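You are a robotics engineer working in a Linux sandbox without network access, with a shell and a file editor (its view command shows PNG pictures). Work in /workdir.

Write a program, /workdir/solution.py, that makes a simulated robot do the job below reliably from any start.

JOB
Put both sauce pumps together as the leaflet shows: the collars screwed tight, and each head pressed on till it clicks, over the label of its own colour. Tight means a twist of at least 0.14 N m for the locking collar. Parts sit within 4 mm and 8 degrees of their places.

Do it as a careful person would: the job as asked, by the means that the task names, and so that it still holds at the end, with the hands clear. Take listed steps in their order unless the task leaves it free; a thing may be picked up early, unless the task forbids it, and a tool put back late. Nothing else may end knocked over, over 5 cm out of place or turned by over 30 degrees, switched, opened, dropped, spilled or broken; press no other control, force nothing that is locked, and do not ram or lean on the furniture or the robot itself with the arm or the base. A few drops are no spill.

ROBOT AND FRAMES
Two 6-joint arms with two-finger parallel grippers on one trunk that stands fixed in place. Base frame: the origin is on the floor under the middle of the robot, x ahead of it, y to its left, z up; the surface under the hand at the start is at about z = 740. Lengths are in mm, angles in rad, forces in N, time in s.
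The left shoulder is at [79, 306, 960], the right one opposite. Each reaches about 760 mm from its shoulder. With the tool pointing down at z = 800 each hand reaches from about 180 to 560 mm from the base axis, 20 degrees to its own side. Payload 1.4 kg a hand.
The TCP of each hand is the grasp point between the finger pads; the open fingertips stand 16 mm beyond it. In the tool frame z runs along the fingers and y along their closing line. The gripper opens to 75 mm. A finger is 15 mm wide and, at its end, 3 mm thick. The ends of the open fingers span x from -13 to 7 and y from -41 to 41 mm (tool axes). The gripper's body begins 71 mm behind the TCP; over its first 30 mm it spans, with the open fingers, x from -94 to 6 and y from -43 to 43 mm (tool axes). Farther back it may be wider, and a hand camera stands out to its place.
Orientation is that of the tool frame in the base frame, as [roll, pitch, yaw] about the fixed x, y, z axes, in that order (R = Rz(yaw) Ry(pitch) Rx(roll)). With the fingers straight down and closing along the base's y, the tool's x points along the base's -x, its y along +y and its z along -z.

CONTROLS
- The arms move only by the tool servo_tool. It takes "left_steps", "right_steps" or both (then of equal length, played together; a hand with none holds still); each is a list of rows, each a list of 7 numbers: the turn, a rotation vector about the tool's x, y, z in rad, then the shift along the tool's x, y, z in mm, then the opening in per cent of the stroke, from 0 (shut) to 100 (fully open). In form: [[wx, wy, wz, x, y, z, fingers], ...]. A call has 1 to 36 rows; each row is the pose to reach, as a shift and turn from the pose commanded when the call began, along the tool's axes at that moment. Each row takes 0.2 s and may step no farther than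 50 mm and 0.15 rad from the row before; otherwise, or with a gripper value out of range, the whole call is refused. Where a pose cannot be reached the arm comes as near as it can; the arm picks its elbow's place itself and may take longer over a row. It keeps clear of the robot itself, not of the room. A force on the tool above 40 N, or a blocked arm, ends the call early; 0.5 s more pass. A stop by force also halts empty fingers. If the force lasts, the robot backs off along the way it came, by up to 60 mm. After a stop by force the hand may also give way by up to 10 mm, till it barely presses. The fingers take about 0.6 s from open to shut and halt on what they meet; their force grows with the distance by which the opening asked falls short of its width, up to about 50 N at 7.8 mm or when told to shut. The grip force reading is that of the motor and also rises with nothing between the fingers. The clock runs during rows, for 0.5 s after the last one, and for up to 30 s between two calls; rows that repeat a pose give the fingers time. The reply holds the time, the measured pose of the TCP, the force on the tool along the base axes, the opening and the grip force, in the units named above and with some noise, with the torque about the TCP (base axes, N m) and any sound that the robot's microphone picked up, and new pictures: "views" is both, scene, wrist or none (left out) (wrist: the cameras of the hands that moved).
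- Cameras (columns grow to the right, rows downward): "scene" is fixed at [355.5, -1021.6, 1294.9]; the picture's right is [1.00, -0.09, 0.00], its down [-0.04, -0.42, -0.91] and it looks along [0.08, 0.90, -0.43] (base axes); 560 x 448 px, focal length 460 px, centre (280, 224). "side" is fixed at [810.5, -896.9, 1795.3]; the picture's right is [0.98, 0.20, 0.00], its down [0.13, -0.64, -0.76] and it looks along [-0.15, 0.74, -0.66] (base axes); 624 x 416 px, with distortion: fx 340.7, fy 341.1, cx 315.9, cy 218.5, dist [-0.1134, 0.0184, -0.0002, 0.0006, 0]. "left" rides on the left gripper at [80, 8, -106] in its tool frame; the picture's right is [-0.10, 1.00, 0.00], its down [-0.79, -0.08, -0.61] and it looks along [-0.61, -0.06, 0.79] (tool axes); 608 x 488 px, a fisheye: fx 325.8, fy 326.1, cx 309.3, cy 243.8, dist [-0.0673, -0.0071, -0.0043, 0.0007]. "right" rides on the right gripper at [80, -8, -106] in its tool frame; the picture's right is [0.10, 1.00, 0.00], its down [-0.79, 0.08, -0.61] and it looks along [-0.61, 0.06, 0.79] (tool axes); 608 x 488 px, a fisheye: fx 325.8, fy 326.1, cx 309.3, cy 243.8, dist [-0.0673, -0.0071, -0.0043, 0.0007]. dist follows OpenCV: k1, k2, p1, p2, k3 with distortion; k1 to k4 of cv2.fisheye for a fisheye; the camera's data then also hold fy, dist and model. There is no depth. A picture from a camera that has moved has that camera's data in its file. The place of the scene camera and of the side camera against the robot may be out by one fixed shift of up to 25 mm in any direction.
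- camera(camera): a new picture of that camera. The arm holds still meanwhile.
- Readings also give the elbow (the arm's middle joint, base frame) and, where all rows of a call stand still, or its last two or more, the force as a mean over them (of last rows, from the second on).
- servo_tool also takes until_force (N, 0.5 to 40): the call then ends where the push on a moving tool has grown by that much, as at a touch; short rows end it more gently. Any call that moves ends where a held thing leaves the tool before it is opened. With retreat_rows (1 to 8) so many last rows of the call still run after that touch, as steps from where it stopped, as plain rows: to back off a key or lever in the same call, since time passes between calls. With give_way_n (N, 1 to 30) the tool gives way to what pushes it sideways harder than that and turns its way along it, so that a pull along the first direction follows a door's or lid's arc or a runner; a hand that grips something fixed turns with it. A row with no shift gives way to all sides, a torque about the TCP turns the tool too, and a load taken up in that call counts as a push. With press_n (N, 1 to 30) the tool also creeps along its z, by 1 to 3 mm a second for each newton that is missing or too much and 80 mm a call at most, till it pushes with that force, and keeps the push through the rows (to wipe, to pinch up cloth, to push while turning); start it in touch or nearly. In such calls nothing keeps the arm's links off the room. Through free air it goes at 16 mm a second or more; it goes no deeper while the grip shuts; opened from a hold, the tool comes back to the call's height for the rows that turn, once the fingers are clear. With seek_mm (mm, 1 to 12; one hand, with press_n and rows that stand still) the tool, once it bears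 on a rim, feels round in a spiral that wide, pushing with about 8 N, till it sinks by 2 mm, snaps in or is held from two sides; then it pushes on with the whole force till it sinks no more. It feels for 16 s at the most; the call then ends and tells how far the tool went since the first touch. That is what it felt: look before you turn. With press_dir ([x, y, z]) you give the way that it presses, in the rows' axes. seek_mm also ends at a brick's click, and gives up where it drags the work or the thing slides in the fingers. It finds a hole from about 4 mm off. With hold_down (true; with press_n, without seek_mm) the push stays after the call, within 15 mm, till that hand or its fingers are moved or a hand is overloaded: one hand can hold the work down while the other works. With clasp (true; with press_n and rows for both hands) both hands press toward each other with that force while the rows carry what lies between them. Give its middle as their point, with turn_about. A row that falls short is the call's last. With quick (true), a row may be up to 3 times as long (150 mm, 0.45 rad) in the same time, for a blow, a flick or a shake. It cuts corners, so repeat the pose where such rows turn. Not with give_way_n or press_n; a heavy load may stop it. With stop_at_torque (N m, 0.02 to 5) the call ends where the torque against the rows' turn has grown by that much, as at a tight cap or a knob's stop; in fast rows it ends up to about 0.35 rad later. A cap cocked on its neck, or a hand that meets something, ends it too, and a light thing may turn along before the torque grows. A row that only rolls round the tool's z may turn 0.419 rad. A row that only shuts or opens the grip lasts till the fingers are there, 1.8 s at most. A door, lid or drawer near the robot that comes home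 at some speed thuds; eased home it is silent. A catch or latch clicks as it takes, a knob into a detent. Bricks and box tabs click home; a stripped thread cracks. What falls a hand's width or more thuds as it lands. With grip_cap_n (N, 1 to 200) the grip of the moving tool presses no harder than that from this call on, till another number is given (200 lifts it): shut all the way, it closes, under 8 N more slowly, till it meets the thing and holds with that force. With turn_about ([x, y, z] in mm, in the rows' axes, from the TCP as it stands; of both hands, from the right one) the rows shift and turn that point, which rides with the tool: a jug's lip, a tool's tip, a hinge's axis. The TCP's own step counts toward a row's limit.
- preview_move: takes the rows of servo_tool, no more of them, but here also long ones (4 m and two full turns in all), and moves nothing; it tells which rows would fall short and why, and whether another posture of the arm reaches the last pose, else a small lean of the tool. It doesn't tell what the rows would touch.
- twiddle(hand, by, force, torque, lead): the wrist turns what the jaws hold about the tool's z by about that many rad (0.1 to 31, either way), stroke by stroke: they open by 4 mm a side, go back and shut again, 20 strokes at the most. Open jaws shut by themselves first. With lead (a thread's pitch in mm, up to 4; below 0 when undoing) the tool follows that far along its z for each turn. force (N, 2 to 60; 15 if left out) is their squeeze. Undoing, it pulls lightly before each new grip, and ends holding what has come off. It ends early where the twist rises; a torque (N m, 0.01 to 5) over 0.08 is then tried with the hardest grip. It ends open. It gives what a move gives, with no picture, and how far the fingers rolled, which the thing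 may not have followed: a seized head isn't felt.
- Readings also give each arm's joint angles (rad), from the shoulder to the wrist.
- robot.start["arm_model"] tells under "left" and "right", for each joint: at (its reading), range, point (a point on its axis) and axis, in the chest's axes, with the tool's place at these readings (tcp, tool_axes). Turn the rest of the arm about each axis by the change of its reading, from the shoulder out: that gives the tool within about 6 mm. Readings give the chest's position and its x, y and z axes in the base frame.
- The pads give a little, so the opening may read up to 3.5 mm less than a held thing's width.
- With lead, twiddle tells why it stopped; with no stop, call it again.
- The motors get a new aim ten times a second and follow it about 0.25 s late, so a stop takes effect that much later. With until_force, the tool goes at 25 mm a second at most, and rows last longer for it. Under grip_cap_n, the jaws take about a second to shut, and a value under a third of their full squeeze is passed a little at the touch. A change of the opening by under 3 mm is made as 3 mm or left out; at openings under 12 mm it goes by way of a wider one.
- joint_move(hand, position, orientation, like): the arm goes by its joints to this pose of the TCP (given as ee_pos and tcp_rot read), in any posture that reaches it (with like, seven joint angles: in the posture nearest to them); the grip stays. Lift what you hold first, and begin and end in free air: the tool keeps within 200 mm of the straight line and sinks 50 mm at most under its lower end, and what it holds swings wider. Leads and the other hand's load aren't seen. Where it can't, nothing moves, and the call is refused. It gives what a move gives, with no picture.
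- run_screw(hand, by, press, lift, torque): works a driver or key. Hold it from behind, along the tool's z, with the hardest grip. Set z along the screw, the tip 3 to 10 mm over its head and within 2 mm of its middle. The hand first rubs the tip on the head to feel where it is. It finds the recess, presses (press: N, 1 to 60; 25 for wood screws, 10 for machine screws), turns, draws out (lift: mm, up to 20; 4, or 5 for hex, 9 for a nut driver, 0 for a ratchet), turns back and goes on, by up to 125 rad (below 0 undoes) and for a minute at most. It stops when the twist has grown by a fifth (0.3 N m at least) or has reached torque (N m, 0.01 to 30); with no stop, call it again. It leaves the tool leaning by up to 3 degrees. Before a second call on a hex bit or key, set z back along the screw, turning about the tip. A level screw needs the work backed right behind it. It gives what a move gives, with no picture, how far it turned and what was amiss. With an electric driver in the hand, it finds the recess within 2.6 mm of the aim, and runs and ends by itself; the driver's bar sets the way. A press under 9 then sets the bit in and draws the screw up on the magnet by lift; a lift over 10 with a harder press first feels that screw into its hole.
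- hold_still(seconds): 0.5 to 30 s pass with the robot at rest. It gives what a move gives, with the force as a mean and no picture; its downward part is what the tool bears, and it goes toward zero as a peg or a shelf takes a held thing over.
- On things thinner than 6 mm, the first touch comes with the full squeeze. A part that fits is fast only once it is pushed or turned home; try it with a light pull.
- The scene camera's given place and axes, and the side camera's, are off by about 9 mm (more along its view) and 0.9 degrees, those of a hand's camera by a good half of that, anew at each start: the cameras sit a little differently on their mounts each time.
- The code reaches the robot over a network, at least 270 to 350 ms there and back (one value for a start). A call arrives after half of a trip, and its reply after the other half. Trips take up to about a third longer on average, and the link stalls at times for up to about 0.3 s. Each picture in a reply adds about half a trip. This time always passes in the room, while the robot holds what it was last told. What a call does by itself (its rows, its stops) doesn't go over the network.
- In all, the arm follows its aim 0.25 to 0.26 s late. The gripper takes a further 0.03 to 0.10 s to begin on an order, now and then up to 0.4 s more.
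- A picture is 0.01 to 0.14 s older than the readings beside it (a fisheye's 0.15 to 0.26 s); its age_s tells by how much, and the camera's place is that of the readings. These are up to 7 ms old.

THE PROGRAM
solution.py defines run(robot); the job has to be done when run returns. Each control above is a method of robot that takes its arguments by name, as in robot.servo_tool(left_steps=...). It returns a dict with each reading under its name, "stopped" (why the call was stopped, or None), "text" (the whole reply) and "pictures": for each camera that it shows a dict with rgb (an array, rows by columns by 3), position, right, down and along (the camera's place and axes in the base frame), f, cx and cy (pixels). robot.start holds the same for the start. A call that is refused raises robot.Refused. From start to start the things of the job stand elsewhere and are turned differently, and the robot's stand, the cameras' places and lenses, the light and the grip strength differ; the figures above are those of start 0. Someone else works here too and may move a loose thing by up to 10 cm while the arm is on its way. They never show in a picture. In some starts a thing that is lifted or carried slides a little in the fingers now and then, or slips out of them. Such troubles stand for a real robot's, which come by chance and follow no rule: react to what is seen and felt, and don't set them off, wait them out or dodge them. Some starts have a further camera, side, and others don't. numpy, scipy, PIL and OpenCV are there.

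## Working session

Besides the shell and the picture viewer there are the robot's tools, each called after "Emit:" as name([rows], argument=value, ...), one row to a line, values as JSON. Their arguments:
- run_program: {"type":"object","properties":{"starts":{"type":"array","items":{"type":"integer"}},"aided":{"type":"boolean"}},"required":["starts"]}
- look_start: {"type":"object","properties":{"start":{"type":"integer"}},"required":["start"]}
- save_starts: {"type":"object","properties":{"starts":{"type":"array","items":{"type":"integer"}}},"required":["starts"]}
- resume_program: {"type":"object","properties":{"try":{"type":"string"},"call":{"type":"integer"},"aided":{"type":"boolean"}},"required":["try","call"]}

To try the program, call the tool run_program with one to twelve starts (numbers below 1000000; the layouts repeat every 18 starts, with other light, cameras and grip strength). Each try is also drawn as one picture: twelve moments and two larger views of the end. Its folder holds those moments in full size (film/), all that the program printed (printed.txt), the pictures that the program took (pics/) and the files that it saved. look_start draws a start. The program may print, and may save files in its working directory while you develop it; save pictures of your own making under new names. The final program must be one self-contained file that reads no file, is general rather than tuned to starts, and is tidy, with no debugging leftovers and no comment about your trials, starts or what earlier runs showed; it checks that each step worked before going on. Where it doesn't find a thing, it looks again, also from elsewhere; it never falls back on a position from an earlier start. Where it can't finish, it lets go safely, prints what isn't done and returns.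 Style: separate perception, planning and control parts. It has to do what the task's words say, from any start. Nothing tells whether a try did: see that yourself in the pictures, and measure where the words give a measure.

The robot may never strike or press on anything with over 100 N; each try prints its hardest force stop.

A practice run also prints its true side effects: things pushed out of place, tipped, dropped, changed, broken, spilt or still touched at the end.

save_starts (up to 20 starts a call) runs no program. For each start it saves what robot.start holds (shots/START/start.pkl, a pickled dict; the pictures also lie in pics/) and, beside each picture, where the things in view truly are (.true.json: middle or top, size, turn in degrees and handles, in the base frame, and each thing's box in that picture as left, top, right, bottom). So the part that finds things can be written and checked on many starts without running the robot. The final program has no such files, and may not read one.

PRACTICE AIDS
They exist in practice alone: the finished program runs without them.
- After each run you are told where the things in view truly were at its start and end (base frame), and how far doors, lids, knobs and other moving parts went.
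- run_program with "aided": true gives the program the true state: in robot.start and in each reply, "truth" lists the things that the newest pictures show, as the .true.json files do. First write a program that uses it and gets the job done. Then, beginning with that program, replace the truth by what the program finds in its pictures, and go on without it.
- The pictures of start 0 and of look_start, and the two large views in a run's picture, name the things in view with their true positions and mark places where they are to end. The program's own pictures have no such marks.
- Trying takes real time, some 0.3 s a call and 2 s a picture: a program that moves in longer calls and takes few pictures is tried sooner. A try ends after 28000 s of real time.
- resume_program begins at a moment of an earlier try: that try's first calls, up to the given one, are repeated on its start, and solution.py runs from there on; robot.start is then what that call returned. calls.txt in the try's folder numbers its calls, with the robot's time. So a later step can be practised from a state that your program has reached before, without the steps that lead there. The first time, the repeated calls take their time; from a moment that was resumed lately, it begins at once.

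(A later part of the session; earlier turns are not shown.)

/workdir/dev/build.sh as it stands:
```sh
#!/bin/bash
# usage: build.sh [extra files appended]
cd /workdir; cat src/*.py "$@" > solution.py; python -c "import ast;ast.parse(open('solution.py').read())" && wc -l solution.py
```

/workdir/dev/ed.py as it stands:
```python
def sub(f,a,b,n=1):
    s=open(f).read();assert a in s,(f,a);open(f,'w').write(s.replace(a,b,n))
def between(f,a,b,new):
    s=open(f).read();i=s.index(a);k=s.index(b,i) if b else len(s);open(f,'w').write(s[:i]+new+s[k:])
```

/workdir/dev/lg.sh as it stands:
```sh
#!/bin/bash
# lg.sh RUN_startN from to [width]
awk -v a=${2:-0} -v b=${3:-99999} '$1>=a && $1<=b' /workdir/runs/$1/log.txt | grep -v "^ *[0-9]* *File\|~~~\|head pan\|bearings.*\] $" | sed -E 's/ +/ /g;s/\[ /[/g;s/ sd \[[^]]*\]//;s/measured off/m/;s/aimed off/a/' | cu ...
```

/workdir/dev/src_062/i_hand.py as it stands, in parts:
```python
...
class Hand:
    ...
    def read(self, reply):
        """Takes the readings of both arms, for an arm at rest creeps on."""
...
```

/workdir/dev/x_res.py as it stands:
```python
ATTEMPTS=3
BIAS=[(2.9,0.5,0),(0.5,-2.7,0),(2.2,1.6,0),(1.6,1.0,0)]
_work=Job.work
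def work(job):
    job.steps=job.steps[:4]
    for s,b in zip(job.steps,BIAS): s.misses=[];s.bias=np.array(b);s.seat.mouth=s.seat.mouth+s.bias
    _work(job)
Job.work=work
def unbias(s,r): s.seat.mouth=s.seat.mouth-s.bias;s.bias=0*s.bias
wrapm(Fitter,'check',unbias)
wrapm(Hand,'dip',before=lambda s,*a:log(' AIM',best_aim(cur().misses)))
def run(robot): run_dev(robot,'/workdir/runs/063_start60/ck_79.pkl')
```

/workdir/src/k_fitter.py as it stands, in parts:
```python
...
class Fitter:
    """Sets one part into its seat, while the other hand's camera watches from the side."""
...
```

Emit:
resume_program(try="063_start60", call=79, aided=true)

```text
start 60: the program ran to its end; ended at 367 s after 42 calls; force stops 0; side effects: none; picture: runs/065_start60/film.png
truly, at the start (base frame, mm): sauce pump stand middle [319.0, 22.0, 765.0], turned -129.0 degrees; sauce jar middle [429.0, 442.0, 796.0], turned -84.0 degrees; jar lid middle [280.0, 427.0, 754.0], turned -84.0 degrees; pump barrel middle [452.0, 361.0, 799.0], turned -84.0 degrees; pump spring middle [420.0, 285.0, 774.0], turned -84.0 degrees; pump piston middle [358.0, 352.0, 788.0], turned -84.0 degrees; sauce jar middle [448.0, -346.0, 796.0], turned -86.0 degrees; jar lid middle [298.0, -356.0, 754.0], turned -86.0 degrees; pump barrel middle [408.0, -258.0, 799.0], turned 107.0 degrees; pump spring middle [413.0, -193.0, 774.0], turned -86.0 degrees; pump piston middle [363.0, -270.0, 788.0], turned -86.0 degrees; locking collar middle [330.0, 281.0, 752.0], turned 6.0 degrees; yellow pump head middle [247.0, -266.0, 758.0], turned -45.0 degrees; locking collar middle [324.0, -204.0, 752.0], turned 4.0 degrees; red pump head middle [248.0, 323.0, 758.0], turned -84.0 degrees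; left sauce pump tray middle [352.0, 363.0, 749.0], turned -84.0 degrees
truly, at the end (base frame, mm): sauce pump stand middle [319.0, 22.0, 765.0], turned -129.0 degrees; sauce jar middle [352.0, 65.0, 798.0], turned -128.0 degrees; jar lid middle [280.0, 427.0, 754.0], turned -84.0 degrees; pump barrel middle [452.0, 361.0, 799.0], turned -84.0 degrees; pump spring middle [420.0, 285.0, 774.0], turned -84.0 degrees; pump piston middle [358.0, 352.0, 788.0], turned -84.0 degrees; sauce jar middle [286.0, -19.0, 798.0], turned -128.0 degrees; jar lid middle [298.0, -356.0, 754.0], turned -86.0 degrees; pump barrel middle [408.0, -258.0, 799.0], turned 107.0 degrees; pump spring middle [413.0, -193.0, 774.0], turned -86.0 degrees; pump piston middle [363.0, -270.0, 788.0], turned -86.0 degrees; locking collar middle [330.0, 281.0, 752.0], turned 6.0 degrees; yellow pump head middle [247.0, -266.0, 758.0], turned -45.0 degrees; locking collar middle [323.0, -204.0, 752.0], turned 4.0 degrees; red pump head middle [248.0, 323.0, 758.0], turned -84.0 degrees; left sauce pump tray middle [352.0, 363.0, 749.0], turned -84.0 degrees
121 Both pumps are together.
```

```bash
cd /workdir; dev/lg.sh 065_start60 90 125 170 | grep -v "look \|CHECK"; python - <<'E'
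exec(open('/workdir/dev/ed.py').read())
sub('/workdir/dev/x_res.py','job.steps=job.steps[:4]','job.steps=[Fitter(job.handler,s) for s in job.seats[1:5]]')
sub('/workdir/dev/x_res.py','BIAS=[(2.9,0.5,0),','BIAS=[(3.2,-1.5,0),')
E
dev/build.sh dev/x_harness.py dev/x_res.py
```

```text
 96 m [-3.9 -3.9 13.9] rot [-1.6 0.2 -0.4] q 0.64 st 0.0 | jar [283 -23 855] y-129 t1 sta [319 22 765] y-129 t0
 98 a [3.6 1.6 6.2] rot [0.8 -0.9 -0.4] at mouth [1.43 -0.47]
 100 m [1.8 1.6 6.5] rot [0.5 -0.7 -0.4] q 0.63 st 0.0 | jar [287 -19 848] y-129 t1 sta [319 22 765] y-129 t0
 105 a [3.1 3.3 7.7] rot [0.9 -1.2 -0. ] at mouth [0.46 0.68]
 105 AIM [0. 0. 0.]
 106 dipped off [0. -0.2 -3.2] rot [-0.2 -0. 0.1] at mouth [1.18 0.98] F [-0.3 -1.9 3. ] M [-0.08 0.14 0.02]
 108 m [0.1 -0.1 -3.9] rot [-0.4 0.2 0. ] q 0.57 st 0.0 | jar [286 -20 838] y-128 t0 sta [319 22 765] y-129 t0
 109 lowered (0, 3) off [0.2 0.1 -25.9] rot [-0.2 0.1 -0.1] F [-0.4 0.2 0.5] M [0.03 -0.01 -0.04]
 111 m [0.4 0.4 -25.6] rot [-0. 0. -0.] q 0.63 st 0.0 | jar [286 -20 816] y-128 t1 sta [319 22 765] y-129 t0
 112 lowered (3, 3) off [0.5 0.9 -42.4] rot [0.2 -0.1 -0. ] F [0.1 1. 5. ] M [-0.21 -0.08 0. ]
 114 m [0.6 0.7 -42.3] rot [0. -0.1 0.1] q 0.64 st 0.0 | jar [286 -20 799] y-128 t1 sta [319 22 765] y-129 t0
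 119 m [0.6 0.3 -42.6] rot [-0.7 -0.2 -0.3] q 0.72 st 0.0 | jar [286 -19 798] y-128 t0 sta [319 22 765] y-129 t0
 120 >>> Done: fitting the red pump's jar
 121 >>> Both pumps are together.
3048 solution.py
```

Emit:
resume_program(try="063_start60", call=79, aided=true)

```text
start 60: the program ran to its end; ended at 949 s after 288 calls; force stops 0; side effects: none; picture: runs/066_start60/film.png
truly, at the start (base frame, mm): sauce pump stand middle [319.0, 22.0, 765.0], turned -129.0 degrees; sauce jar middle [429.0, 442.0, 796.0], turned -84.0 degrees; jar lid middle [280.0, 427.0, 754.0], turned -84.0 degrees; pump barrel middle [452.0, 361.0, 799.0], turned -84.0 degrees; pump spring middle [420.0, 285.0, 774.0], turned -84.0 degrees; pump piston middle [358.0, 352.0, 788.0], turned -84.0 degrees; sauce jar middle [448.0, -346.0, 796.0], turned -86.0 degrees; jar lid middle [298.0, -356.0, 754.0], turned -86.0 degrees; pump barrel middle [408.0, -258.0, 799.0], turned 107.0 degrees; pump spring middle [413.0, -193.0, 774.0], turned -86.0 degrees; pump piston middle [363.0, -270.0, 788.0], turned -86.0 degrees; locking collar middle [330.0, 281.0, 752.0], turned 6.0 degrees; yellow pump head middle [247.0, -266.0, 758.0], turned -45.0 degrees; locking collar middle [324.0, -204.0, 752.0], turned 4.0 degrees; red pump head middle [248.0, 323.0, 758.0], turned -84.0 degrees; left sauce pump tray middle [352.0, 363.0, 749.0], turned -84.0 degrees
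truly, at the end (base frame, mm): sauce pump stand middle [319.0, 22.0, 765.0], turned -129.0 degrees; sauce jar middle [352.0, 64.0, 798.0], turned -129.0 degrees; jar lid middle [353.0, 65.0, 855.0], turned -129.0 degrees; pump barrel middle [353.0, 67.0, 834.0], turned -128.0 degrees; pump spring middle [420.0, 285.0, 774.0], turned -84.0 degrees; pump piston middle [358.0, 352.0, 788.0], turned -84.0 degrees; sauce jar middle [286.0, -18.0, 798.0], turned -128.0 degrees; jar lid middle [286.0, -18.0, 856.0], turned -128.0 degrees; pump barrel middle [408.0, -258.0, 799.0], turned 107.0 degrees; pump spring middle [413.0, -193.0, 774.0], turned -86.0 degrees; pump piston middle [363.0, -270.0, 788.0], turned -86.0 degrees; locking collar middle [330.0, 281.0, 752.0], turned 6.0 degrees; yellow pump head middle [247.0, -266.0, 758.0], turned -45.0 degrees; locking collar middle [323.0, -204.0, 752.0], turned 4.0 degrees; red pump head middle [248.0, 323.0, 758.0], turned -84.0 degrees; left sauce pump tray middle [352.0, 363.0, 749.0], turned -84.0 degrees
277 Snag: the lid does not sit right
304 Snag: the lid does not sit right
367 Both pumps are together.
```

```bash
cd /workdir; dev/lg.sh 066_start60 90 370 150 | grep -v "look \|CHECK\| a \[\|truth\|SHIFTED" | sed -E 's/ at mouth \[[^]]*\]//; s/ M \[.*//' | cut -c1-140
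```

```text
 92 gripped 57.6 16.5 place [-2.1 0. 96.3] F [1. -0.2 0. ]
 100 m [-4.3 -3.9 14.8] rot [-1.7 0.3 0.1] q 0.63 st 0.0 | jar [281 -22 856] y-129 t2 sta [319 22 765] y-129 t0
 103 m [-0.3 0.4 5.8] rot [0.2 -0.5 -0.1] q 0.62 st 0.0 | jar [284 -19 847] y-129 t1 sta [319 22 765] y-129 t0
 104 AIM [0. 0. 0.]
 105 dipped off [0.8 0.3 -2.3] rot [0.1 -0.2 0. ] F [-1.4 -0.8 2.9]
 107 m [1.9 -0.5 -2.4] rot [-0.1 -0.7 -0.1] q 0.59 st 0.0 | jar [285 -20 839] y-129 t0 sta [319 22 765] y-129 t0
 111 m [-0.4 0.8 5.3] rot [0.4 -0.4 -0.1] q 0.61 st 0.0 | jar [284 -19 846] y-128 t1 sta [319 22 765] y-129 t0
 112 AIM [-0.4 0. 0. ]
 113 dipped off [-0.9 0.6 0.8] rot [-0. 0.2 0.1] F [0.1 -2.8 5.5]
 115 m [0.6 0.6 0.5] rot [0.2 0.1 0.1] q 0.57 st 0.0 | jar [285 -19 842] y-128 t1 sta [319 22 765] y-129 t0
 119 m [-0. 1.8 7.8] rot [0.7 -0.6 0.1] q 0.62 st 0.0 | jar [284 -18 849] y-128 t1 sta [319 22 765] y-129 t0
 123 AIM [-0.8 -0.4 0. ]
 124 dipped off [-1.8 1.1 1.3] rot [0.3 0. 0.1] F [-2.6 -1.7 6.2]
 126 m [-1.6 0. 1.4] rot [-0.5 -0.1 0. ] q 0.59 st 0.0 | jar [284 -19 843] y-128 t0 sta [319 22 765] y-129 t0
 130 m [0.4 -0.3 5.1] rot [0.5 -0.9 -0. ] q 0.57 st 0.0 | jar [285 -20 846] y-128 t1 sta [319 22 765] y-129 t0
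 131 AIM [0. -1.2 0. ]
 132 dipped off [0.9 -0.6 -2.9] rot [-0.3 0. 0.1] F [-1. -1.7 2.8]
 134 m [1.4 -0.4 -3.3] rot [-0.2 -0.1 0.3] q 0.59 st 0.0 | jar [286 -20 838] y-128 t1 sta [319 22 765] y-129 t0
 135 lowered (0, 3) off [1.1 -0.4 -22.4] rot [-0. -0.1 -0.3] F [0.5 -0.3 0.9]
 137 m [1.5 0. -23.2] rot [0.2 -0.2 -0.1] q 0.63 st 0.0 | jar [285 -20 818] y-129 t1 sta [319 22 765] y-129 t0
 138 lowered (3, 3) off [2.3 0.2 -42.2] rot [0.3 -0.1 -0.1] F [0.9 0.1 5.2]
 140 m [1.6 0.3 -41.5] rot [0.2 -0.1 -0. ] q 0.64 st 0.0 | jar [286 -19 799] y-129 t1 sta [319 22 765] y-129 t0
 145 m [2.3 0.1 -43.5] rot [-0.3 -0.7 -0.1] q 0.70 st 0.0 | jar [285 -19 798] y-129 t0 sta [319 22 765] y-129 t0
 146 >>> Done: fitting the red pump's jar
 146 TAKE lid left at [289. 430. 743.] tilt 0 pitch -0 cost 1.1 h 8
 157 gripped 57.5 22.5 place [0.5 -0. 25. ] F [-0.9 -0.1 -0.3]
 164 m [-2.9 0. 12.9] rot [0.3 1. -0. ] q 0.65 st 0.4 | lid [351 63 874] y-129 t1 jar [352 65 798] y-128 t0
 168 m [0.6 -0.5 5.7] rot [-0.5 -0.8 -0.3] q 0.65 st 0.4 | lid [355 63 867] y-129 t1 jar [352 65 798] y-128 t0
 170 AIM [0. 0. 0.]
 171 dipped off [-0.3 -0.2 -0.9] rot [0.3 0. 0.1] F [-1.6 1.6 4.9]
 173 m [-0.3 -0.2 -0.9] rot [-0.7 -0.8 0.2] q 0.63 st 0.3 | lid [354 63 861] y-129 t1 jar [352 64 798] y-128 t0
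 177 m [1.8 -1. 6.3] rot [-0.9 -1. -0. ] q 0.65 st 0.3 | lid [356 62 868] y-129 t1 jar [352 65 798] y-128 t0
 177 AIM [0.4 0.4 0. ]
 178 dipped off [0.3 -0.1 -1. ] rot [-0.1 -0.2 -0.1] F [-1.4 0.7 4.6]
 180 m [0.4 -0.1 -0.7] rot [-0.5 -0.5 0.1] q 0.65 st 0.3 | lid [355 63 861] y-129 t1 jar [352 64 798] y-128 t0
 184 m [1. 1.1 6.1] rot [-0.7 -0.6 -0. ] q 0.62 st 0.2 | lid [355 64 867] y-128 t1 jar [352 65 798] y-128 t0
 188 AIM [-0.4 1.6 0. ]
 189 dipped off [-1.1 1.3 -1.4] rot [0.3 0.4 -0.2] F [-2.6 2.5 5.5]
 191 m [-1.3 1.2 -2.3] rot [-1.8 -2.6 -0.3] q 0.73 st 0.2 | lid [353 64 859] y-129 t4 jar [352 64 798] y-128 t0
 192 lowered (0, 6) off [-0.8 0.9 -2.7] rot [0.1 -0.2 -0.3] F [-4.3 2.2 6.1]
 194 m [-0.9 1.3 -2.9] rot [-2. -2.8 0.1] q 0.74 st 0.2 | lid [354 64 859] y-129 t4 jar [352 64 799] y-128 t0
 195 lowered (6, 12) off [-0.9 1.6 -3.4] rot [0.2 0.1 0. ] F [-3.4 1.2 12.3]
 197 m [-0.9 1.3 -3.1] rot [-2.1 -2.9 -0.3] q 0.72 st 0.2 | lid [354 64 859] y-129 t4 jar [352 64 798] y-129 t0
 198 lowered (12, 18) off [-1.3 0.8 -4.2] rot [0.2 -0. -0.4] F [-3.2 0.2 18.2]
 200 m [-1. 1.7 -2.9] rot [-1.7 -2.8 -0.4] q 0.75 st 0.2 | lid [354 64 859] y-129 t4 jar [352 64 798] y-129 t0
 205 m [-0.6 1.1 -4.3] rot [-0.4 -2.9 -0.3] q 0.75 st 0.2 | lid [354 64 859] y-129 t4 jar [352 64 798] y-129 t0
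 206 >>> Done: fitting the yellow pump's lid
 206 TAKE lid right at [309. -355. 744.] tilt 0 pitch -0 cost 0.6 h 8
 217 gripped 57.5 22.1 place [-0.2 0. 24.5] F [-0.4 0.3 0.1]
 224 m [-2.5 -3.2 12.8] rot [-1.2 0.4 -0.1] q 0.67 st 0.1 | lid [284 -19 875] y-128 t1 jar [285 -19 798] y-129 t0
 227 m [1.4 2.4 7. ] rot [0.7 -0.9 -0.1] q 0.68 st 0.2 | lid [287 -14 869] y-128 t1 jar [285 -19 798] y-129 t0
 229 AIM [0. 0. 0.]
 230 dipped off [-0.2 0.4 -1.1] rot [-0.1 -0. -0.2] F [-2.3 -1.2 6.3]
 232 m [0.1 0. -0.6] rot [-0.3 -0.2 -0.1] q 0.64 st 0.2 | lid [286 -16 861] y-128 t0 jar [285 -19 798] y-129 t0
 236 m [1.2 2. 8.2] rot [0.9 -1.3 0.4] q 0.70 st 0.3 | lid [287 -14 870] y-128 t2 jar [285 -19 798] y-129 t0
 236 AIM [-0.4 0. 0. ]
 237 dipped off [-0.8 0.2 -0.6] rot [-0.1 -0.3 0.4] F [-1.1 -2.3 6.6]
 239 m [-0.8 0.6 -0.2] rot [0. -0.3 0.4] q 0.69 st 0.3 | lid [285 -16 861] y-128 t0 jar [285 -19 798] y-129 t0
 243 m [2. 0.5 6.6] rot [0.8 -0.8 -0.2] q 0.65 st 0.4 | lid [288 -16 868] y-128 t1 jar [285 -19 798] y-129 t0
 243 AIM [0.8 -0.8 0. ]
 244 dipped off [0.5 -0.6 -0. ] rot [0. 0. -0.2] F [-0.8 -1.9 5.3]
 246 m [0.6 -0.6 0. ] rot [-0.1 -0.3 -0.1] q 0.68 st 0.3 | lid [286 -17 861] y-128 t0 jar [285 -18 799] y-129 t0
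 250 m [2.6 2.5 7. ] rot [0.6 -0.9 0.1] q 0.67 st 0.4 | lid [288 -14 868] y-128 t1 jar [285 -18 798] y-129 t0
 250 AIM [1.2 1.6 0. ]
 251 dipped off [0.6 1.4 -0.4] rot [-0.3 -0. 0.2] F [-0.7 -1.7 5.6]
 253 m [1.2 1.1 -0.3] rot [-0.2 -0.2 0. ] q 0.66 st 0.3 | lid [287 -15 861] y-128 t0 jar [285 -18 799] y-129 t0
 256 m [1.5 1.2 12.4] rot [-0.3 -0.1 -0.1] q 0.66 st 0.4 | lid [287 -15 874] y-128 t0 jar [285 -18 798] y-129 t0
 260 AIM [-1.2 -1.6 0. ]
 261 dipped off [-1.8 -1.8 -2.7] rot [-0.5 0.4 -0.1] F [-0.2 -2. 3.8]
 263 m [-1.6 -2. -3.3] rot [0.4 2.8 -0.6] q 0.59 st 0.4 | lid [284 -18 859] y-129 t4 jar [285 -18 798] y-129 t0
 264 lowered (0, 6) off [-1.5 -2. -2.9] rot [0.7 0.2 -0.4] F [2.1 2.2 7.9]
 266 m [-1.8 -2.1 -3.6] rot [1.4 2.4 -0.5] q 0.63 st 0.3 | lid [284 -18 859] y-128 t4 jar [285 -19 798] y-129 t0
 267 lowered (6, 12) off [-1.9 -3.7 -4.4] rot [-0. -0. -0.4] F [0.6 0.4 11.9]
 269 m [-2.7 -2.3 -2.6] rot [2.7 2.6 0.2] q 0.64 st 0.3 | lid [283 -19 859] y-128 t4 jar [285 -19 799] y-129 t1
 270 lowered (12, 18) off [-0.9 -1.9 -5.1] rot [-0.2 0.2 0.1] F [-1.8 -1.8 18.1]
 272 m [-2.2 -2. -3.3] rot [1.2 2.5 0.6] q 0.63 st 0.3 | lid [284 -18 859] y-128 t4 jar [285 -18 798] y-129 t0
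 277 m [-2.6 -1.8 -3.5] rot [1.8 3. 0.5] q 0.69 st 0.3 | lid [284 -18 859] y-128 t4 jar [285 -18 798] y-129 t0
 277 >>> Snag: the lid does not sit right
 277 at do > check
 280 TAKE lid left at [293. -17. 848.] tilt 3 pitch 10 cost 0.9 h 8
 287 gripped 57.5 22.2 place [2.1 -0. 24.2] F [0.8 -1. 4.9]
 290 m [-2.3 -1. -2.9] rot [2.6 3.4 0.1] q 0.69 st 0.2 | lid [285 -18 859] y-129 t4 jar [285 -18 798] y-129 t0
 291 lowered (0, 6) off [-1.8 -1.6 -3.2] rot [-0.4 -0. -0. ] F [0.8 -2.6 5.6]
 293 m [-1.4 -2. -4.3] rot [1.2 1.7 -0.1] q 0.61 st 0.3 | lid [285 -18 859] y-129 t4 jar [285 -18 798] y-129 t0
 294 lowered (6, 12) off [-0.9 -2.2 -5. ] rot [-0.3 -0.5 -0.1] F [1. -1.3 12. ]
 296 m [-2.1 -1.6 -3.7] rot [1.9 2.5 -0.3] q 0.64 st 0.3 | lid [285 -18 859] y-129 t4 jar [285 -18 798] y-129 t0
 297 lowered (12, 18) off [-1.2 -1.9 -4.6] rot [-0.1 -0.5 -0.1] F [0.8 -0.6 15.8]
 299 m [-2.5 -1.3 -3.3] rot [2.3 2.5 -0.1] q 0.58 st 0.3 | lid [285 -18 859] y-128 t4 jar [286 -18 798] y-129 t0
 304 m [-1.7 -1.6 -2.9] rot [2.1 3.2 -1.5] q 0.70 st 0.2 | lid [286 -18 858] y-130 t4 jar [286 -18 798] y-129 t0
 304 >>> Snag: the lid does not sit right
 304 at do > check
 307 TAKE lid left at [295. -15. 848.] tilt 4 pitch 10 cost 0.9 h 8
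 315 gripped 57.1 21.2 place [2. 0. 26.5] F [-0.8 0.4 -0.2]
 318 m [-1.2 -2. -3.5] rot [1.7 3. -1.6] q 0.64 st 0.2 | lid [286 -19 858] y-130 t4 jar [286 -19 799] y-129 t0
 319 lowered (0, 6) off [0. -1.7 -6.4] rot [-0.4 -0.2 -0.2] F [0.5 0.1 3.9]
 321 m [-0.9 -2. -5.9] rot [-0.2 0.1 -0.2] q 0.62 st 0.1 | lid [286 -18 856] y-128 t0 jar [286 -18 798] y-128 t0
 326 m [-0.9 -1.6 -5.3] rot [0.1 0.6 -0.5] q 0.70 st 0.1 | lid [286 -18 856] y-128 t0 jar [286 -18 798] y-128 t0
 327 >>> Done: fitting the red pump's lid
 327 TAKE barrel left at [464. 366. 744.] tilt 0 pitch 10 cost 1.0 h 95
 334 gripped 25.0 29.8 place [16.3 -0. 110. ] F [0.1 0.3 3.7]
 341 m [-3.1 -4.9 16.1] rot [-0.4 0.8 0.5] q 0.77 st 1.8 | bar [351 62 931] y-127 t1 lid [354 64 859] y-129 t4
 344 m [-2.2 -0.7 3.7] rot [-0.4 -0.4 -0.4] q 0.72 st 1.8 | bar [351 66 919] y-128 t1 lid [354 64 859] y-129 t4
 345 AIM [0. 0. 0.]
 346 dipped off [-1.1 0.5 -5. ] rot [0.5 0.6 0.1] F [-0.3 0.8 -0.3]
 348 m [-0.1 -0.9 -4.5] rot [0.6 0.6 0. ] q 0.72 st 1.0 | bar [353 66 910] y-128 t1 lid [353 65 855] y-129 t0
 349 lowered (0, 4) off [1. -1.3 -21.9] rot [-0.4 -0.8 -0. ] F [0.7 -1.6 3.9]
 351 m [0.7 -1.7 -21.7] rot [-0.5 -0.9 -0.3] q 0.69 st 0.6 | bar [352 67 892] y-128 t1 lid [353 66 855] y-129 t0
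 352 lowered (4, 4) off [0.6 -1.4 -41.9] rot [-0.1 -0.4 -0.2] F [-0.7 -0.8 3.8]
 354 m [0.7 -1.3 -42.2] rot [-0. -0.4 0.2] q 0.66 st 0.3 | bar [353 67 872] y-128 t0 lid [353 66 855] y-129 t0
 355 lowered (4, 4) off [0.8 -0.9 -62.7] rot [0.2 -0.2 0. ] F [-1.2 -0.4 5.2]
 357 m [0.3 -0.8 -62.5] rot [0.2 -0. 0. ] q 0.69 st 0.2 | bar [353 67 851] y-128 t0 lid [353 66 855] y-129 t0
 358 lowered (4, 4) off [0.6 -1.3 -79.8] rot [-0.2 -0.2 -0.1] F [-0.3 -1.3 8.3]
 360 m [0.2 -0.8 -80.3] rot [-0.1 -0.2 0.2] q 0.77 st 0.2 | bar [353 67 834] y-128 t1 lid [353 66 855] y-129 t0
 365 m [-0. -0.6 -80.1] rot [-0. -0.2 0.3] q 0.80 st 0.1 | bar [353 67 834] y-128 t1 lid [353 65 855] y-129 t0
 366 >>> Done: fitting the yellow pump's barrel
 367 >>> Both pumps are together.
```

```bash
cd /workdir && ls && ls dev src && cat dev/build.sh && wc -l src/* dev/solution_062.py && diff -r dev/src_062 src
```

```text
dev
pics
runs
shots
solution.py
src
start0
v
dev:
ba.pkl
baH.pkl
base.py
build.sh
cam.py
ck.py
dims.py
dips.py
ed.py
ends.py
fing.pkl
kin.py
leaf.pkl
lg.sh
lib.py
lib2.py
lib3.py
models.py
mos.py
old
plot.py
rect.py
rel.pkl
solution_043.py
solution_047.py
solution_062.py
src_037
src_038
src_042
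src_043
src_045
src_047
src_053
src_062
src_ok036
src_old1
st.py
t1.py
t10.py
t11.py
t12.py
t13.py
t14.py
t15.py
t16.py
t17.py
t18.py
t19.py
t2.py
t20.py
t21.py
t22.py
t23.py
t24.py
t25.py
t26.py
t27.py
t28.py
t29.py
t3.py
t30.py
t31.py
t32.py
t33.py
t34.py
t35.py
t36.py
t37.py
t38.py
t39.py
t4.py
t40.py
t41.py
t42.py
t43.py
t44.py
t45.py
t46.py
t47.py
t48.py
t49.py
t5.py
t50.py
t51.py
t53.py
t54.py
t55.py
t56.py
t57.py
t58.py
t59.py
t6.py
t60.py
t61.py
t62.py
t63.py
t64.py
t65.py
t7.py
t8.py
t9.py
top100.pkl
top101.pkl
top103.pkl
top104.pkl
truth.py
views0.pkl
views1.pkl
vw.py
x_a.py
x_cal.py
x_creep.py
x_drop.py
x_fault.py
x_few.py
x_harness.py
x_res.py
x_survey.py

src:
a_geometry.py
b_arm.py
c_shapes.py
d_view.py
e_scene.py
f_finder.py
g_plan.py
h_grips.py
i_hand.py
j_eyes.py
k_fitter.py
k_screwer.py
l_job.py
#!/bin/bash
# usage: build.sh [extra files appended]
cd /workdir; cat src/*.py "$@" > solution.py; python -c "import ast;ast.parse(open('solution.py').read())" && wc -l solution.py
   182 src/a_geometry.py
   121 src/b_arm.py
   264 src/c_shapes.py
   230 src/d_view.py
   317 src/e_scene.py
   375 src/f_finder.py
   165 src/g_plan.py
   396 src/h_grips.py
   239 src/i_hand.py
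   177 src/j_eyes.py
   269 src/k_fitter.py
    83 src/k_screwer.py
    86 src/l_job.py
  2887 dev/solution_062.py
  5791 total
diff -r dev/src_062/h_grips.py src/h_grips.py
93a94,105
> def best_aim(misses):
>     """How far beside its mouth to aim a foot that has met the rim at these level offsets, as the eye may be a little off."""
>     aims = np.mgrid[-10:11, -10:11].reshape(2, -1).T * 0.4
> 
>     def chance(offsets):
>         """For each offset, and each aim that may be the right one, how likely the foot goes in."""
>         return np.exp(-(np.linalg.norm(np.reshape(offsets, (-1, 1, 2)) - aims, axis=-1) / 1.6) ** 4)
> 
>     belief = np.exp(-np.linalg.norm(aims, axis=1) / 0.9) * (1 - 0.8 * chance(misses)).prod(0)
>     return np.r_[aims[(chance(aims) @ belief).argmax()], 0]
> 
> 
diff -r dev/src_062/k_fitter.py src/k_fitter.py
127c127
<         self.watcher, self.clicks_before = None, 0
---
>         self.watcher, self.clicks_before, self.misses = None, 0, []
144a145,148
>     def aimed(self, height):
>         """The pose to which the part is steered, with its foot so far above the mouth."""
>         return shifted(self.seat.at(height), best_aim(self.misses))
> 
183c187
<         target = self.tool_for(nudged(self.seat.at(0), arc * HOVER))
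---
>         target = self.tool_for(nudged(self.aimed(0), arc * HOVER))
189c193
<         """Gets the part's foot into the mouth."""
---
>         """Gets the part's foot into the mouth, and keeps in mind where it has met the rim."""
191c195
<         for _ in range(8):
---
>         for _ in range(10):
199a204
>             self.misses.append((self.part.pose - seat.at(0))[:2, 3])
222c227
<             self.hand.slide(self.tool_for(seat.at(goal)), 0.25, (pushed, forces[0]), self.foot)
---
>             self.hand.slide(self.tool_for(self.aimed(goal)), 0.25, (pushed, forces[0]), self.foot)
```

```bash
cd /workdir && cp dev/solution_062.py solution.py && cat src/k_fitter.py && cat src/g_plan.py
```

```text
# ======================================================================
# Control: taking parts up and putting them down
# ======================================================================

UNTOUCHED = spread(0.1, 0.1, 0.002, 0.002)
TOUCHED = spread(0.5, 0.7, 0.01, 0.01)
LET_GO = spread(1.0, 1.5, 0.015, 0.02)


class Handler:
    """Grips and releases parts, by eye. The worker is the hand that last went for one."""

    def __init__(self, scene, hands, eyes):
        self.scene, self.hands, self.eyes = scene, hands, eyes
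        self.worker = hands["left"]

    def reach_for(self, arm, part, target, opening, beside=()):
        """Brings an open hand down, past the things beside a part, to a pose that is a function of the part's."""
        hand = self.hands[arm.side]
        hand.partner.withdraw()
        self.worker, hand.opening = hand, opening
        lift = EZ * headroom(target(), (part, *beside))
        above = shifted(target(), lift)
        hand.travel(Space(self.scene, arm).raised(arm.joints_for(above), max(TABLE + 150 - above[2, 3], 30)))
        self.eyes.inspect(hand, part)
        hand.travel(arm.joints_for(shifted(target(), lift)))
        self.eyes.inspect(hand, part)
        hand.settle(shifted(target(), lift), PAD, 2.0, np.diag([1, 1, 0.3, 35, 35, 35]))
        hand.slide(target())

    def grip(self, part, hold, target):
        """Shuts the fingers on a part, which the pads then centre and square."""
        hand = self.worker
        self.eyes.inspect(hand, part)
        hand.settle(target(), PAD, 1.3)
        hand.hold = hold
        hand.set_opening(0, grip_cap_n=hold.force)
        if not -5 < hand.arm.stance.opening - hold.width < 2.5:
            self.scene.lose(part)
            raise Snag(f"the fingers did not close on the {part.kind.name}")
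        self.scene.hand_over(part, hand.arm)
        rolled = np.r_[0, 0, 0, 0.1 * part.place[:3, 2] * bool(part.kind.folds)]
        self.scene.loosen(part, part.give(0.5, 2.0, 0.5, 0.05, 0.02, 0.05) + np.outer(rolled, rolled))
        centre = part.place[:3, :3] @ (EZ * (hold.height + 5))
        self.scene.insist(part, np.r_[EY, np.cross(centre, EY)], -(part.place[:3, 3] + centre)[1], 0.3)
        for axis in part.place[:3, :3].T:
            if abs(axis[1]) < 0.3 and (len(hold.azimuths) == 2 or axis @ part.place[:3, 2] > 0.9):
                self.scene.insist(part, np.r_[0, 0, 0, np.cross(axis, EY)], -axis[1], 0.012)

    def take(self, part, leg, beside=()):
        def target():
            return part.pose @ leg.grip

        self.reach_for(leg.arm, part, target, leg.opening, beside)
        self.grip(part, leg.hold, target)

    def pick_up(self, part, leg):
        self.take(part, leg)
        self.worker.rise(25)
        self.scene.loosen(part, TOUCHED)
        self.eyes.look(self.worker, part)

    def release(self):
        hand = self.worker
        self.scene.hand_over(hand.load, None)
        hand.relax()
        hand.set_opening(hand.hold.width + RELEASE_OPENING)

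    def let_go(self, beside=()):
        part = self.worker.load
        self.release()
        self.scene.loosen(part, LET_GO)
        self.worker.rise(headroom(self.worker.arm.tool, (part, *beside)))

    def set_down(self, spot):
        """Stands or lays the held part on a free spot."""
        hand, part = self.worker, self.worker.load
        hand.travel(hand.arm.joints_for(shifted(spot, EZ * 25) @ inverse(part.place)))
        self.scene.loosen(part, UNTOUCHED)
        self.eyes.look(hand, part)
        hand.settle(shifted(spot, EZ * 15) @ inverse(part.place), part.place[:3, 3], 2.0)
        hand.slide(shifted(spot, -EZ) @ inverse(part.place), 0.25, (0, 2), part.place[:3, 3])
        self.let_go()
        self.scene.put(part, *left_at(self.scene, part))
        self.eyes.inspect(hand, part)

    def put_aside(self):
        """Puts whatever is held on a free spot."""
        hand = self.worker
        if hand.load:
            hand.partner.withdraw()
            self.eyes.look(hand, hand.load)
            self.set_down(plan_parking(self.scene, hand.load, hand.hold))

    def back_off(self, seat):
        """After a snag, frees the worker from what it is at; it keeps a part that has not entered its seat."""
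        hand = self.worker
        if hand.load and seat and seat.has_entered():
            self.release()
            self.scene.loosen(seat.part, LET_GO)
            self.eyes.look(hand, seat.part)
        elif not hand.load and hand.opening == 0:
            hand.set_opening(hand.hold.width + RELEASE_OPENING)
        if hand.arm.tool[2, 3] < TABLE + HIGHEST_PUMP + 25:
            with contextlib.suppress(OutOfReach):
                over_seat = hand.load and seat and seat.is_under_part(40)
                hand.rise(max(25, seat.fitting.clear - seat.height) if over_seat else 25 if hand.load else OVER_PISTON)


# ======================================================================
# Control: fitting a part into its seat
# ======================================================================

HOVER = 7.0
JOSTLE = spread(0.6, 0.02, 0.001, 0.01)


class Fitter:
    """Sets one part into its seat, while the other hand's camera watches from the side."""

    def __init__(self, handler, seat):
        self.handler, self.scene, self.eyes = handler, handler.scene, handler.eyes
        self.seat, self.part = seat, seat.part
        self.name = f"fitting the {seat.colour} pump's {self.part.kind.name.split()[-1]}"
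        self.watcher, self.clicks_before, self.misses = None, 0, []

    @property
    def hand(self):
        return self.handler.worker

    @property
    def lookers(self):
        return [hand for hand in (self.watcher, self.hand) if hand]

    @property
    def foot(self):
        """The held part's foot in the tool's frame."""
        return self.part.place[:3, 3]

    def tool_for(self, place):
        return place @ inverse(self.part.place)

    def aimed(self, height):
        """The pose to which the part is steered, with its foot so far above the mouth."""
        return shifted(self.seat.at(height), best_aim(self.misses))

    def measure(self, touched=True):
        """Looks at the part and its seat with both cameras; gives how well the part shows."""
        seat = self.seat
        self.scene.loosen(self.part, TOUCHED if touched else UNTOUCHED)
        if touched and seat.stack:
            self.scene.jostle(seat.stack, seat.stack[0].pose[:3, 3], JOSTLE)
            for earlier in seat.earlier:
                earlier.bind(self.scene)
        return joint_quality([self.eyes.look(hand, seat.support, self.part)[1][self.part] for hand in self.lookers])

    def fetch(self):
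        """Gets the part into a hand that can take it to its seat, by way of a free spot if need be."""
        self.handler.put_aside()
        self.clicks_before = self.hand.clicks
        for _ in range(8):
            part, leg, direct = plan_move(self.scene, self.seat)
            self.handler.pick_up(part, leg)
            if direct:
                return self.seat.align(leg.goal)
            self.handler.set_down(leg.goal)
        raise Snag(f"no grip takes the {self.part.kind.name} to its place")

    def bring(self):
        self.hand.travel(self.hand.arm.joints_for(self.tool_for(self.seat.at(self.seat.fitting.clear))))
        self.eyes.inspect(self.hand, self.seat.support)
        self.call_watcher()

    def call_watcher(self):
        arm, seat, tool = self.hand.arm, self.seat, self.tool_for(self.seat.home)
        reserved = arm.hand_bulk(tool, arm.stance.opening) + arm.links_at(arm.joints_for(tool))
        self.watcher = self.eyes.watch(self.hand, seat.at(5)[:3, 3], (self.part, seat.support, *seat.stack), reserved)
        self.measure()

    def take_aim(self, within):
        """Puts the part on the shoulder's arc through the mouth, a little over it."""
        arc, folds = self.hand.arc(self.part.pose[:3, 3]), self.part.kind.folds
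        along_arc = np.eye(6) - np.outer(arc * (1, 1, 0, 1, 1, 1), np.eye(6)[2])
        weights = np.diag([1, 1, 0.3, 14, 14, 80 / folds if folds else 3])
        target = self.tool_for(nudged(self.aimed(0), arc * HOVER))
        if self.hand.kinematics.leeway(self.hand.arm.joints_for(target)) < -0.04:
            raise OutOfReach(f"the {self.part.kind.name} cannot get to its place as it is held")
        self.hand.settle(target, self.foot, within, weights @ along_arc)

    def enter(self):
        """Gets the part's foot into the mouth, and keeps in mind where it has met the rim."""
        seat = self.seat
        for _ in range(10):
            self.take_aim(2.0)
            self.measure(touched=False)
            self.take_aim(0.6)
            self.hand.dip(self.part.pose[:3, 3], seat.height + seat.fitting.probe)
            felt = seat.has_entered()
            self.measure()
            if felt and seat.has_entered():
                return
            self.misses.append((self.part.pose - seat.at(0))[:2, 3])
            self.hand.rise(2 * HOVER - seat.height)
        raise Snag(f"the {self.part.kind.name} does not go in")

    def take_again(self):
        """Takes hold of the part where it has entered."""
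        self.seat.align(self.part.pose)
        self.handler.take(self.part, plan_push(self.scene, self.seat), self.seat.stack)
        self.call_watcher()

    def is_deep(self):
        return self.seat.height < self.seat.fitting.short - self.seat.depth

    def is_home(self):
        """A head has to click; the other parts have to be deep enough."""
        return self.hand.clicks > self.clicks_before if self.seat.fitting is HEAD_FITTING else self.is_deep()

    def push_home(self):
        """Takes the part down stride by stride, harder each time that it falls short, and lets go of it."""
        seat = self.seat
        stride, forces, pushed = np.clip(seat.depth / 3, 4, 20), list(seat.fitting.forces), 0
        while forces:
            goal = max(seat.height - stride, -seat.depth)
            self.hand.slide(self.tool_for(self.aimed(goal)), 0.25, (pushed, forces[0]), self.foot)
            pushed = forces[0]
            self.measure()
            if self.is_home():
                break
            if not seat.has_entered():
                raise Snag(f"the {self.part.kind.name} is not in its mouth")
            if goal == -seat.depth or seat.height > goal + stride / 3:
                forces.pop(0)
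        self.handler.let_go(seat.stack)

    def check(self):
        """Makes sure that the part sits in its place."""
        name = self.part.kind.name
        if self.measure() < GOOD_FIT:
            self.scene.lose(self.part)
        if not self.seat.holds():
            raise Snag(f"the {name} does not sit right")
        if self.seat.fitting is HEAD_FITTING and not (self.is_home() or self.is_deep()):
            raise Snag(f"the {name} has not clicked")

    def check_spring(self):
        """Makes sure that the spring has dropped out of sight."""
        if joint_quality([self.scene.fit(hand.picture(), self.part) for hand in self.lookers]) > SURE_FIT:
            raise Snag("the spring has not dropped into the barrel")
        self.seat.go_farther()

    def do(self):
        if not self.seat.has_entered():
            self.fetch()
            self.bring()
            self.enter()
            self.push_home()
        elif self.part.kind is not SPRING:
            self.take_again()
            self.push_home()
        if self.part.kind is SPRING:
            self.check_spring()
        else:
            self.check()
        self.seat.adopt(self.scene)
        with contextlib.suppress(OutOfReach):
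            self.hand.partner.withdraw()


# ======================================================================
# Planning: routes and lookouts
# ======================================================================

ROBOT_BODY = Bulk((solid, np.eye(4)) for solid in (block((-200, -440, 835), (150, 440, 893), 30.0),
                                                   drum(75, 893, 1750, spacing=30.0)))
TRAVEL_MARGIN = 22.0
ARM_MARGIN, SELF_MARGIN = 28.0, 12.0
LEEWAY = 0.05
# While a thing is lost, the hands stay above all that it may be.
HIGHEST_PART, HIGHEST_PUMP = 125.0, 215.0
HAND_EXTREMES = np.array([(0, 40, 16, 1), (0, -40, 16, 1), (80, 0, -106, 1), (-44, 0, -205, 1)])


class Snag(Exception):
    """A step did not go as planned."""


class OutOfReach(Snag):
    """An arm cannot get where it should."""


def outward(side):
    return 1 if side == "left" else -1


def tool_turn(azimuth, pitch, lean=0.0):
    """Fingers down, the camera behind them as seen along azimuth; pitch swings the fingers ahead."""
    return rotation(EZ * azimuth) @ rotation(-EY * pitch) @ rotation(EX * lean) @ FINGERS_DOWN


def posture(arm, radius, bearing, z, pitch=0.0, roll=0.0, lean=0.0):
    """The joints that put the tool at a radius and bearing from the arm's base; bearings grow outward."""
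    bearing, roll, lean = (angle * outward(arm.side) for angle in (bearing, roll, lean))
    position = arm.kinematics.base * (1, 1, 0) + (radius * np.cos(bearing), radius * np.sin(bearing), z)
    return arm.kinematics.solve(pose(position, tool_turn(bearing, pitch, lean) @ rotation(-EZ * roll)))


def parked(arm):
    return posture(arm, 280, 0.35, 1010, 0.15)


def survey_postures(arm, sweep):
    """Postures that show an arm's half of the table; each further sweep shows it from elsewhere."""
    return [posture(arm, *np.add(numbers, sweep * np.array([-12, 0.14, 12, 0.05, 0.2, 0]))) for numbers in (
        (265, 0.45, 975, -0.1, 0.0, 0.0), (375, 0.55, 1000, 0.15, -0.4, 0.1), (430, 0.05, 1000, 0.35, 0.3, 0.0),
        (270, -0.1, 975, -0.08, -0.3, 0.15), (330, -0.4, 1000, 0.1, 0.8, -0.2), (440, -0.55, 1000, 0.3, -0.3, 0.0),
        (400, -0.95, 1010, 0.3, 0.2, -0.1), (290, -0.9, 990, 0.0, -0.2, 0.1))]


class Space:
    """The room that one arm has to move in, with what it carries."""

    def __init__(self, scene, arm, ignored=(), with_other_arm=True, reserved=Bulk()):
        self.arm = arm
        self.floor = TABLE + max([-6] + [HIGHEST_PUMP if thing.kind is STAND else HIGHEST_PART
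                                         for thing in scene.things if thing.lost])
        self.things = scene.bulk([*ignored, *(thing for thing in scene.things if thing.holder is arm)])
        self.other_arm = Bulk(piece for other in scene.arms.values() if other is not arm and with_other_arm
                              for piece in other.bulk().pieces) + reserved
        self.load = [(solid, thing.place) for thing in scene.things if thing.holder is arm
                     for solid in thing.kind.shape.solids]
        self.far_edge = far_edge(scene)

    def clearance(self, joints, opening, enough=TRAVEL_MARGIN):
        """The least gap between the arm in that posture and all else, but no more than enough."""
        if any(np.abs(joints - barred)[1:].max() < 0.12 for barred in self.arm.barred):
            return -TRAVEL_MARGIN
        tool = self.arm.tool_at(joints)
        hand, links = self.arm.hand_bulk(tool, opening), self.arm.links_at(joints)
        body = Bulk(hand.pieces[2 * len(FINGER):] + links.pieces[1:])
        hand = hand + Bulk((solid, tool @ place) for solid, place in self.load)
        enough = min(enough, body.lowest() - TABLE - TRAY_FLOOR, hand.lowest() - self.floor)
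        enough = min(enough, -(hand.corners() @ self.far_edge[:3]).max() - self.far_edge[3])
        enough = (hand + Bulk(links.pieces[1:])).gap(self.things, enough)
        enough = hand.gap(ROBOT_BODY + Bulk(links.pieces[:1]), enough + SELF_MARGIN) - SELF_MARGIN
        return (hand + links).gap(self.other_arm, enough + ARM_MARGIN) - ARM_MARGIN

    def raised(self, joints, rise):
        """The posture with the tool higher, and nearer the base if it has to be."""
        tool = self.arm.tool_at(joints)
        inward = unit((self.arm.kinematics.base - tool[:3, 3]) * (1, 1, 0))
        options = self.arm.joints_for(np.array([shifted(tool, EZ * rise + inward * back) for back in range(0, 260, 20)]))
        usable = self.arm.kinematics.leeway(options) > min(LEEWAY, self.arm.kinematics.leeway(joints))
        return options[usable.argmax()] if usable.any() else joints

    def route(self, goal, opening):
        """Postures from where the arm is to the goal, as clear of everything as its two ends allow."""
        if not self.arm.kinematics.leeway(goal) > -0.02:
            raise OutOfReach(f"the {self.arm.side} arm cannot reach there")
        start = self.arm.stance.joints
        ends = [(self.arm.tool_at(joints)[:3, 3], self.clearance(joints, opening)) for joints in (start, goal)]
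        ways = [[start, goal]] + [[start, self.raised(start, up), self.raised(goal, down), goal]
                                  for up, down in ((40, 40), (100, 20), (20, 100), (100, 100), (180, 180))]
        drawn_in = [np.r_[joints[0], parked(self.arm)[1:5], joints[5]] for joints in (start, goal)]
        ways += [[start, self.raised(start, rise), *drawn_in, self.raised(goal, rise), goal] for rise in (60, 160)]
        best, least = None, 12.0
        for way in ways:
            path, shortfall = through(way, 0.035), 0.0
            for joints in path[1:-1]:
                position = self.arm.tool_at(joints)[:3, 3]
                need = min(TRAVEL_MARGIN, *(gap - 2 + 0.25 * np.linalg.norm(position - end) for end, gap in ends))
                shortfall = max(shortfall, need - self.clearance(joints, opening, need))
                if shortfall >= least:
                    break
            if shortfall < least:
                best, least = path, shortfall
            if least < 0.1:
                break
        if best is None:
            raise OutOfReach(f"the {self.arm.side} arm has no clear route")
        return best

    def lookouts(self, point, opening, worth, count, cover=Bulk(), nearest=130.0):
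        """Clear postures from which the arm's camera has the point in sight past the cover, the worthiest first.

        worth rates the vectors from the point to the camera.
        """
        arm = self.arm
        offsets, tools, seen = sight_lines(arm, nearest)
        tools[:, :3, 3] += point
        joints = arm.joints_for(tools)
        usable = np.flatnonzero(arm.kinematics.leeway(joints) > 0.12)
        usable = usable[~gripper_bulk(np.eye(4), opening).hides(arm.eye[:3, 3], seen[usable], 16)]
        usable = usable[~cover.hides(point, point + offsets[usable], 7)]
        centred = unit(seen[usable] - arm.eye[:3, 3]) @ arm.eye[:3, 2]
        left, found = usable[np.argsort(-worth(offsets[usable]) * centred)], []
        for _ in range(600):
            if not len(left) or len(found) == count:
                break
            shortfall = TRAVEL_MARGIN - 4 - self.clearance(joints[left[0]], opening)
            if shortfall <= 0:
                found.append(joints[left[0]])
                left = left[np.linalg.norm(offsets[left] - offsets[left[0]], axis=1) > 45]
            else:
                moves = np.einsum("nij,kj->nki", tools[left, :3] - tools[left[0], :3], HAND_EXTREMES)
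                left = left[np.linalg.norm(moves, axis=2).max(1) > 15 + shortfall]
        return found


def sight_lines(arm, nearest):
    """Many ways for an arm's camera to face the origin: its place, the tool's pose, and the origin in the tool's frame."""
    chance, size = np.random.default_rng(1), 120000
    heights, azimuths = chance.uniform(0.1, 1.0, size), chance.uniform(-np.pi, np.pi, size)
    offsets = np.c_[np.sqrt(1 - heights ** 2)[:, None] * np.c_[np.cos(azimuths), np.sin(azimuths)], heights]
    offsets *= chance.uniform(nearest, 380, (size, 1))
    along = unit(np.c_[chance.uniform(-1.6, 1.6, (size, 2)), -np.ones(size)])
    across = unit(np.cross(along, np.c_[chance.normal(size=(size, 2)), np.zeros(size)]))
    turns = np.stack([np.cross(across, along), across, along], -1)
    seen = arm.eye[:3, 3] - np.einsum("nij,ni->nj", turns, offsets)
    arm.lens.camera = arm.eye
    facing = arm.lens.in_frame(arm.lens.project(seen), 75)
    tools = np.tile(np.eye(4), (facing.sum(), 1, 1))
    tools[:, :3, :3], tools[:, :3, 3] = turns[facing], offsets[facing] - turns[facing] @ arm.eye[:3, 3]
    return offsets[facing], tools, seen[facing]


def through(postures, step):
    """A dense path through some postures."""
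    path = [postures[0]]
    for start, end in zip(postures, postures[1:]):
        path.extend(np.linspace(start, end, 1 + max(1, int(np.ceil(np.abs(end - start).max() / step))))[1:])
    return path
```

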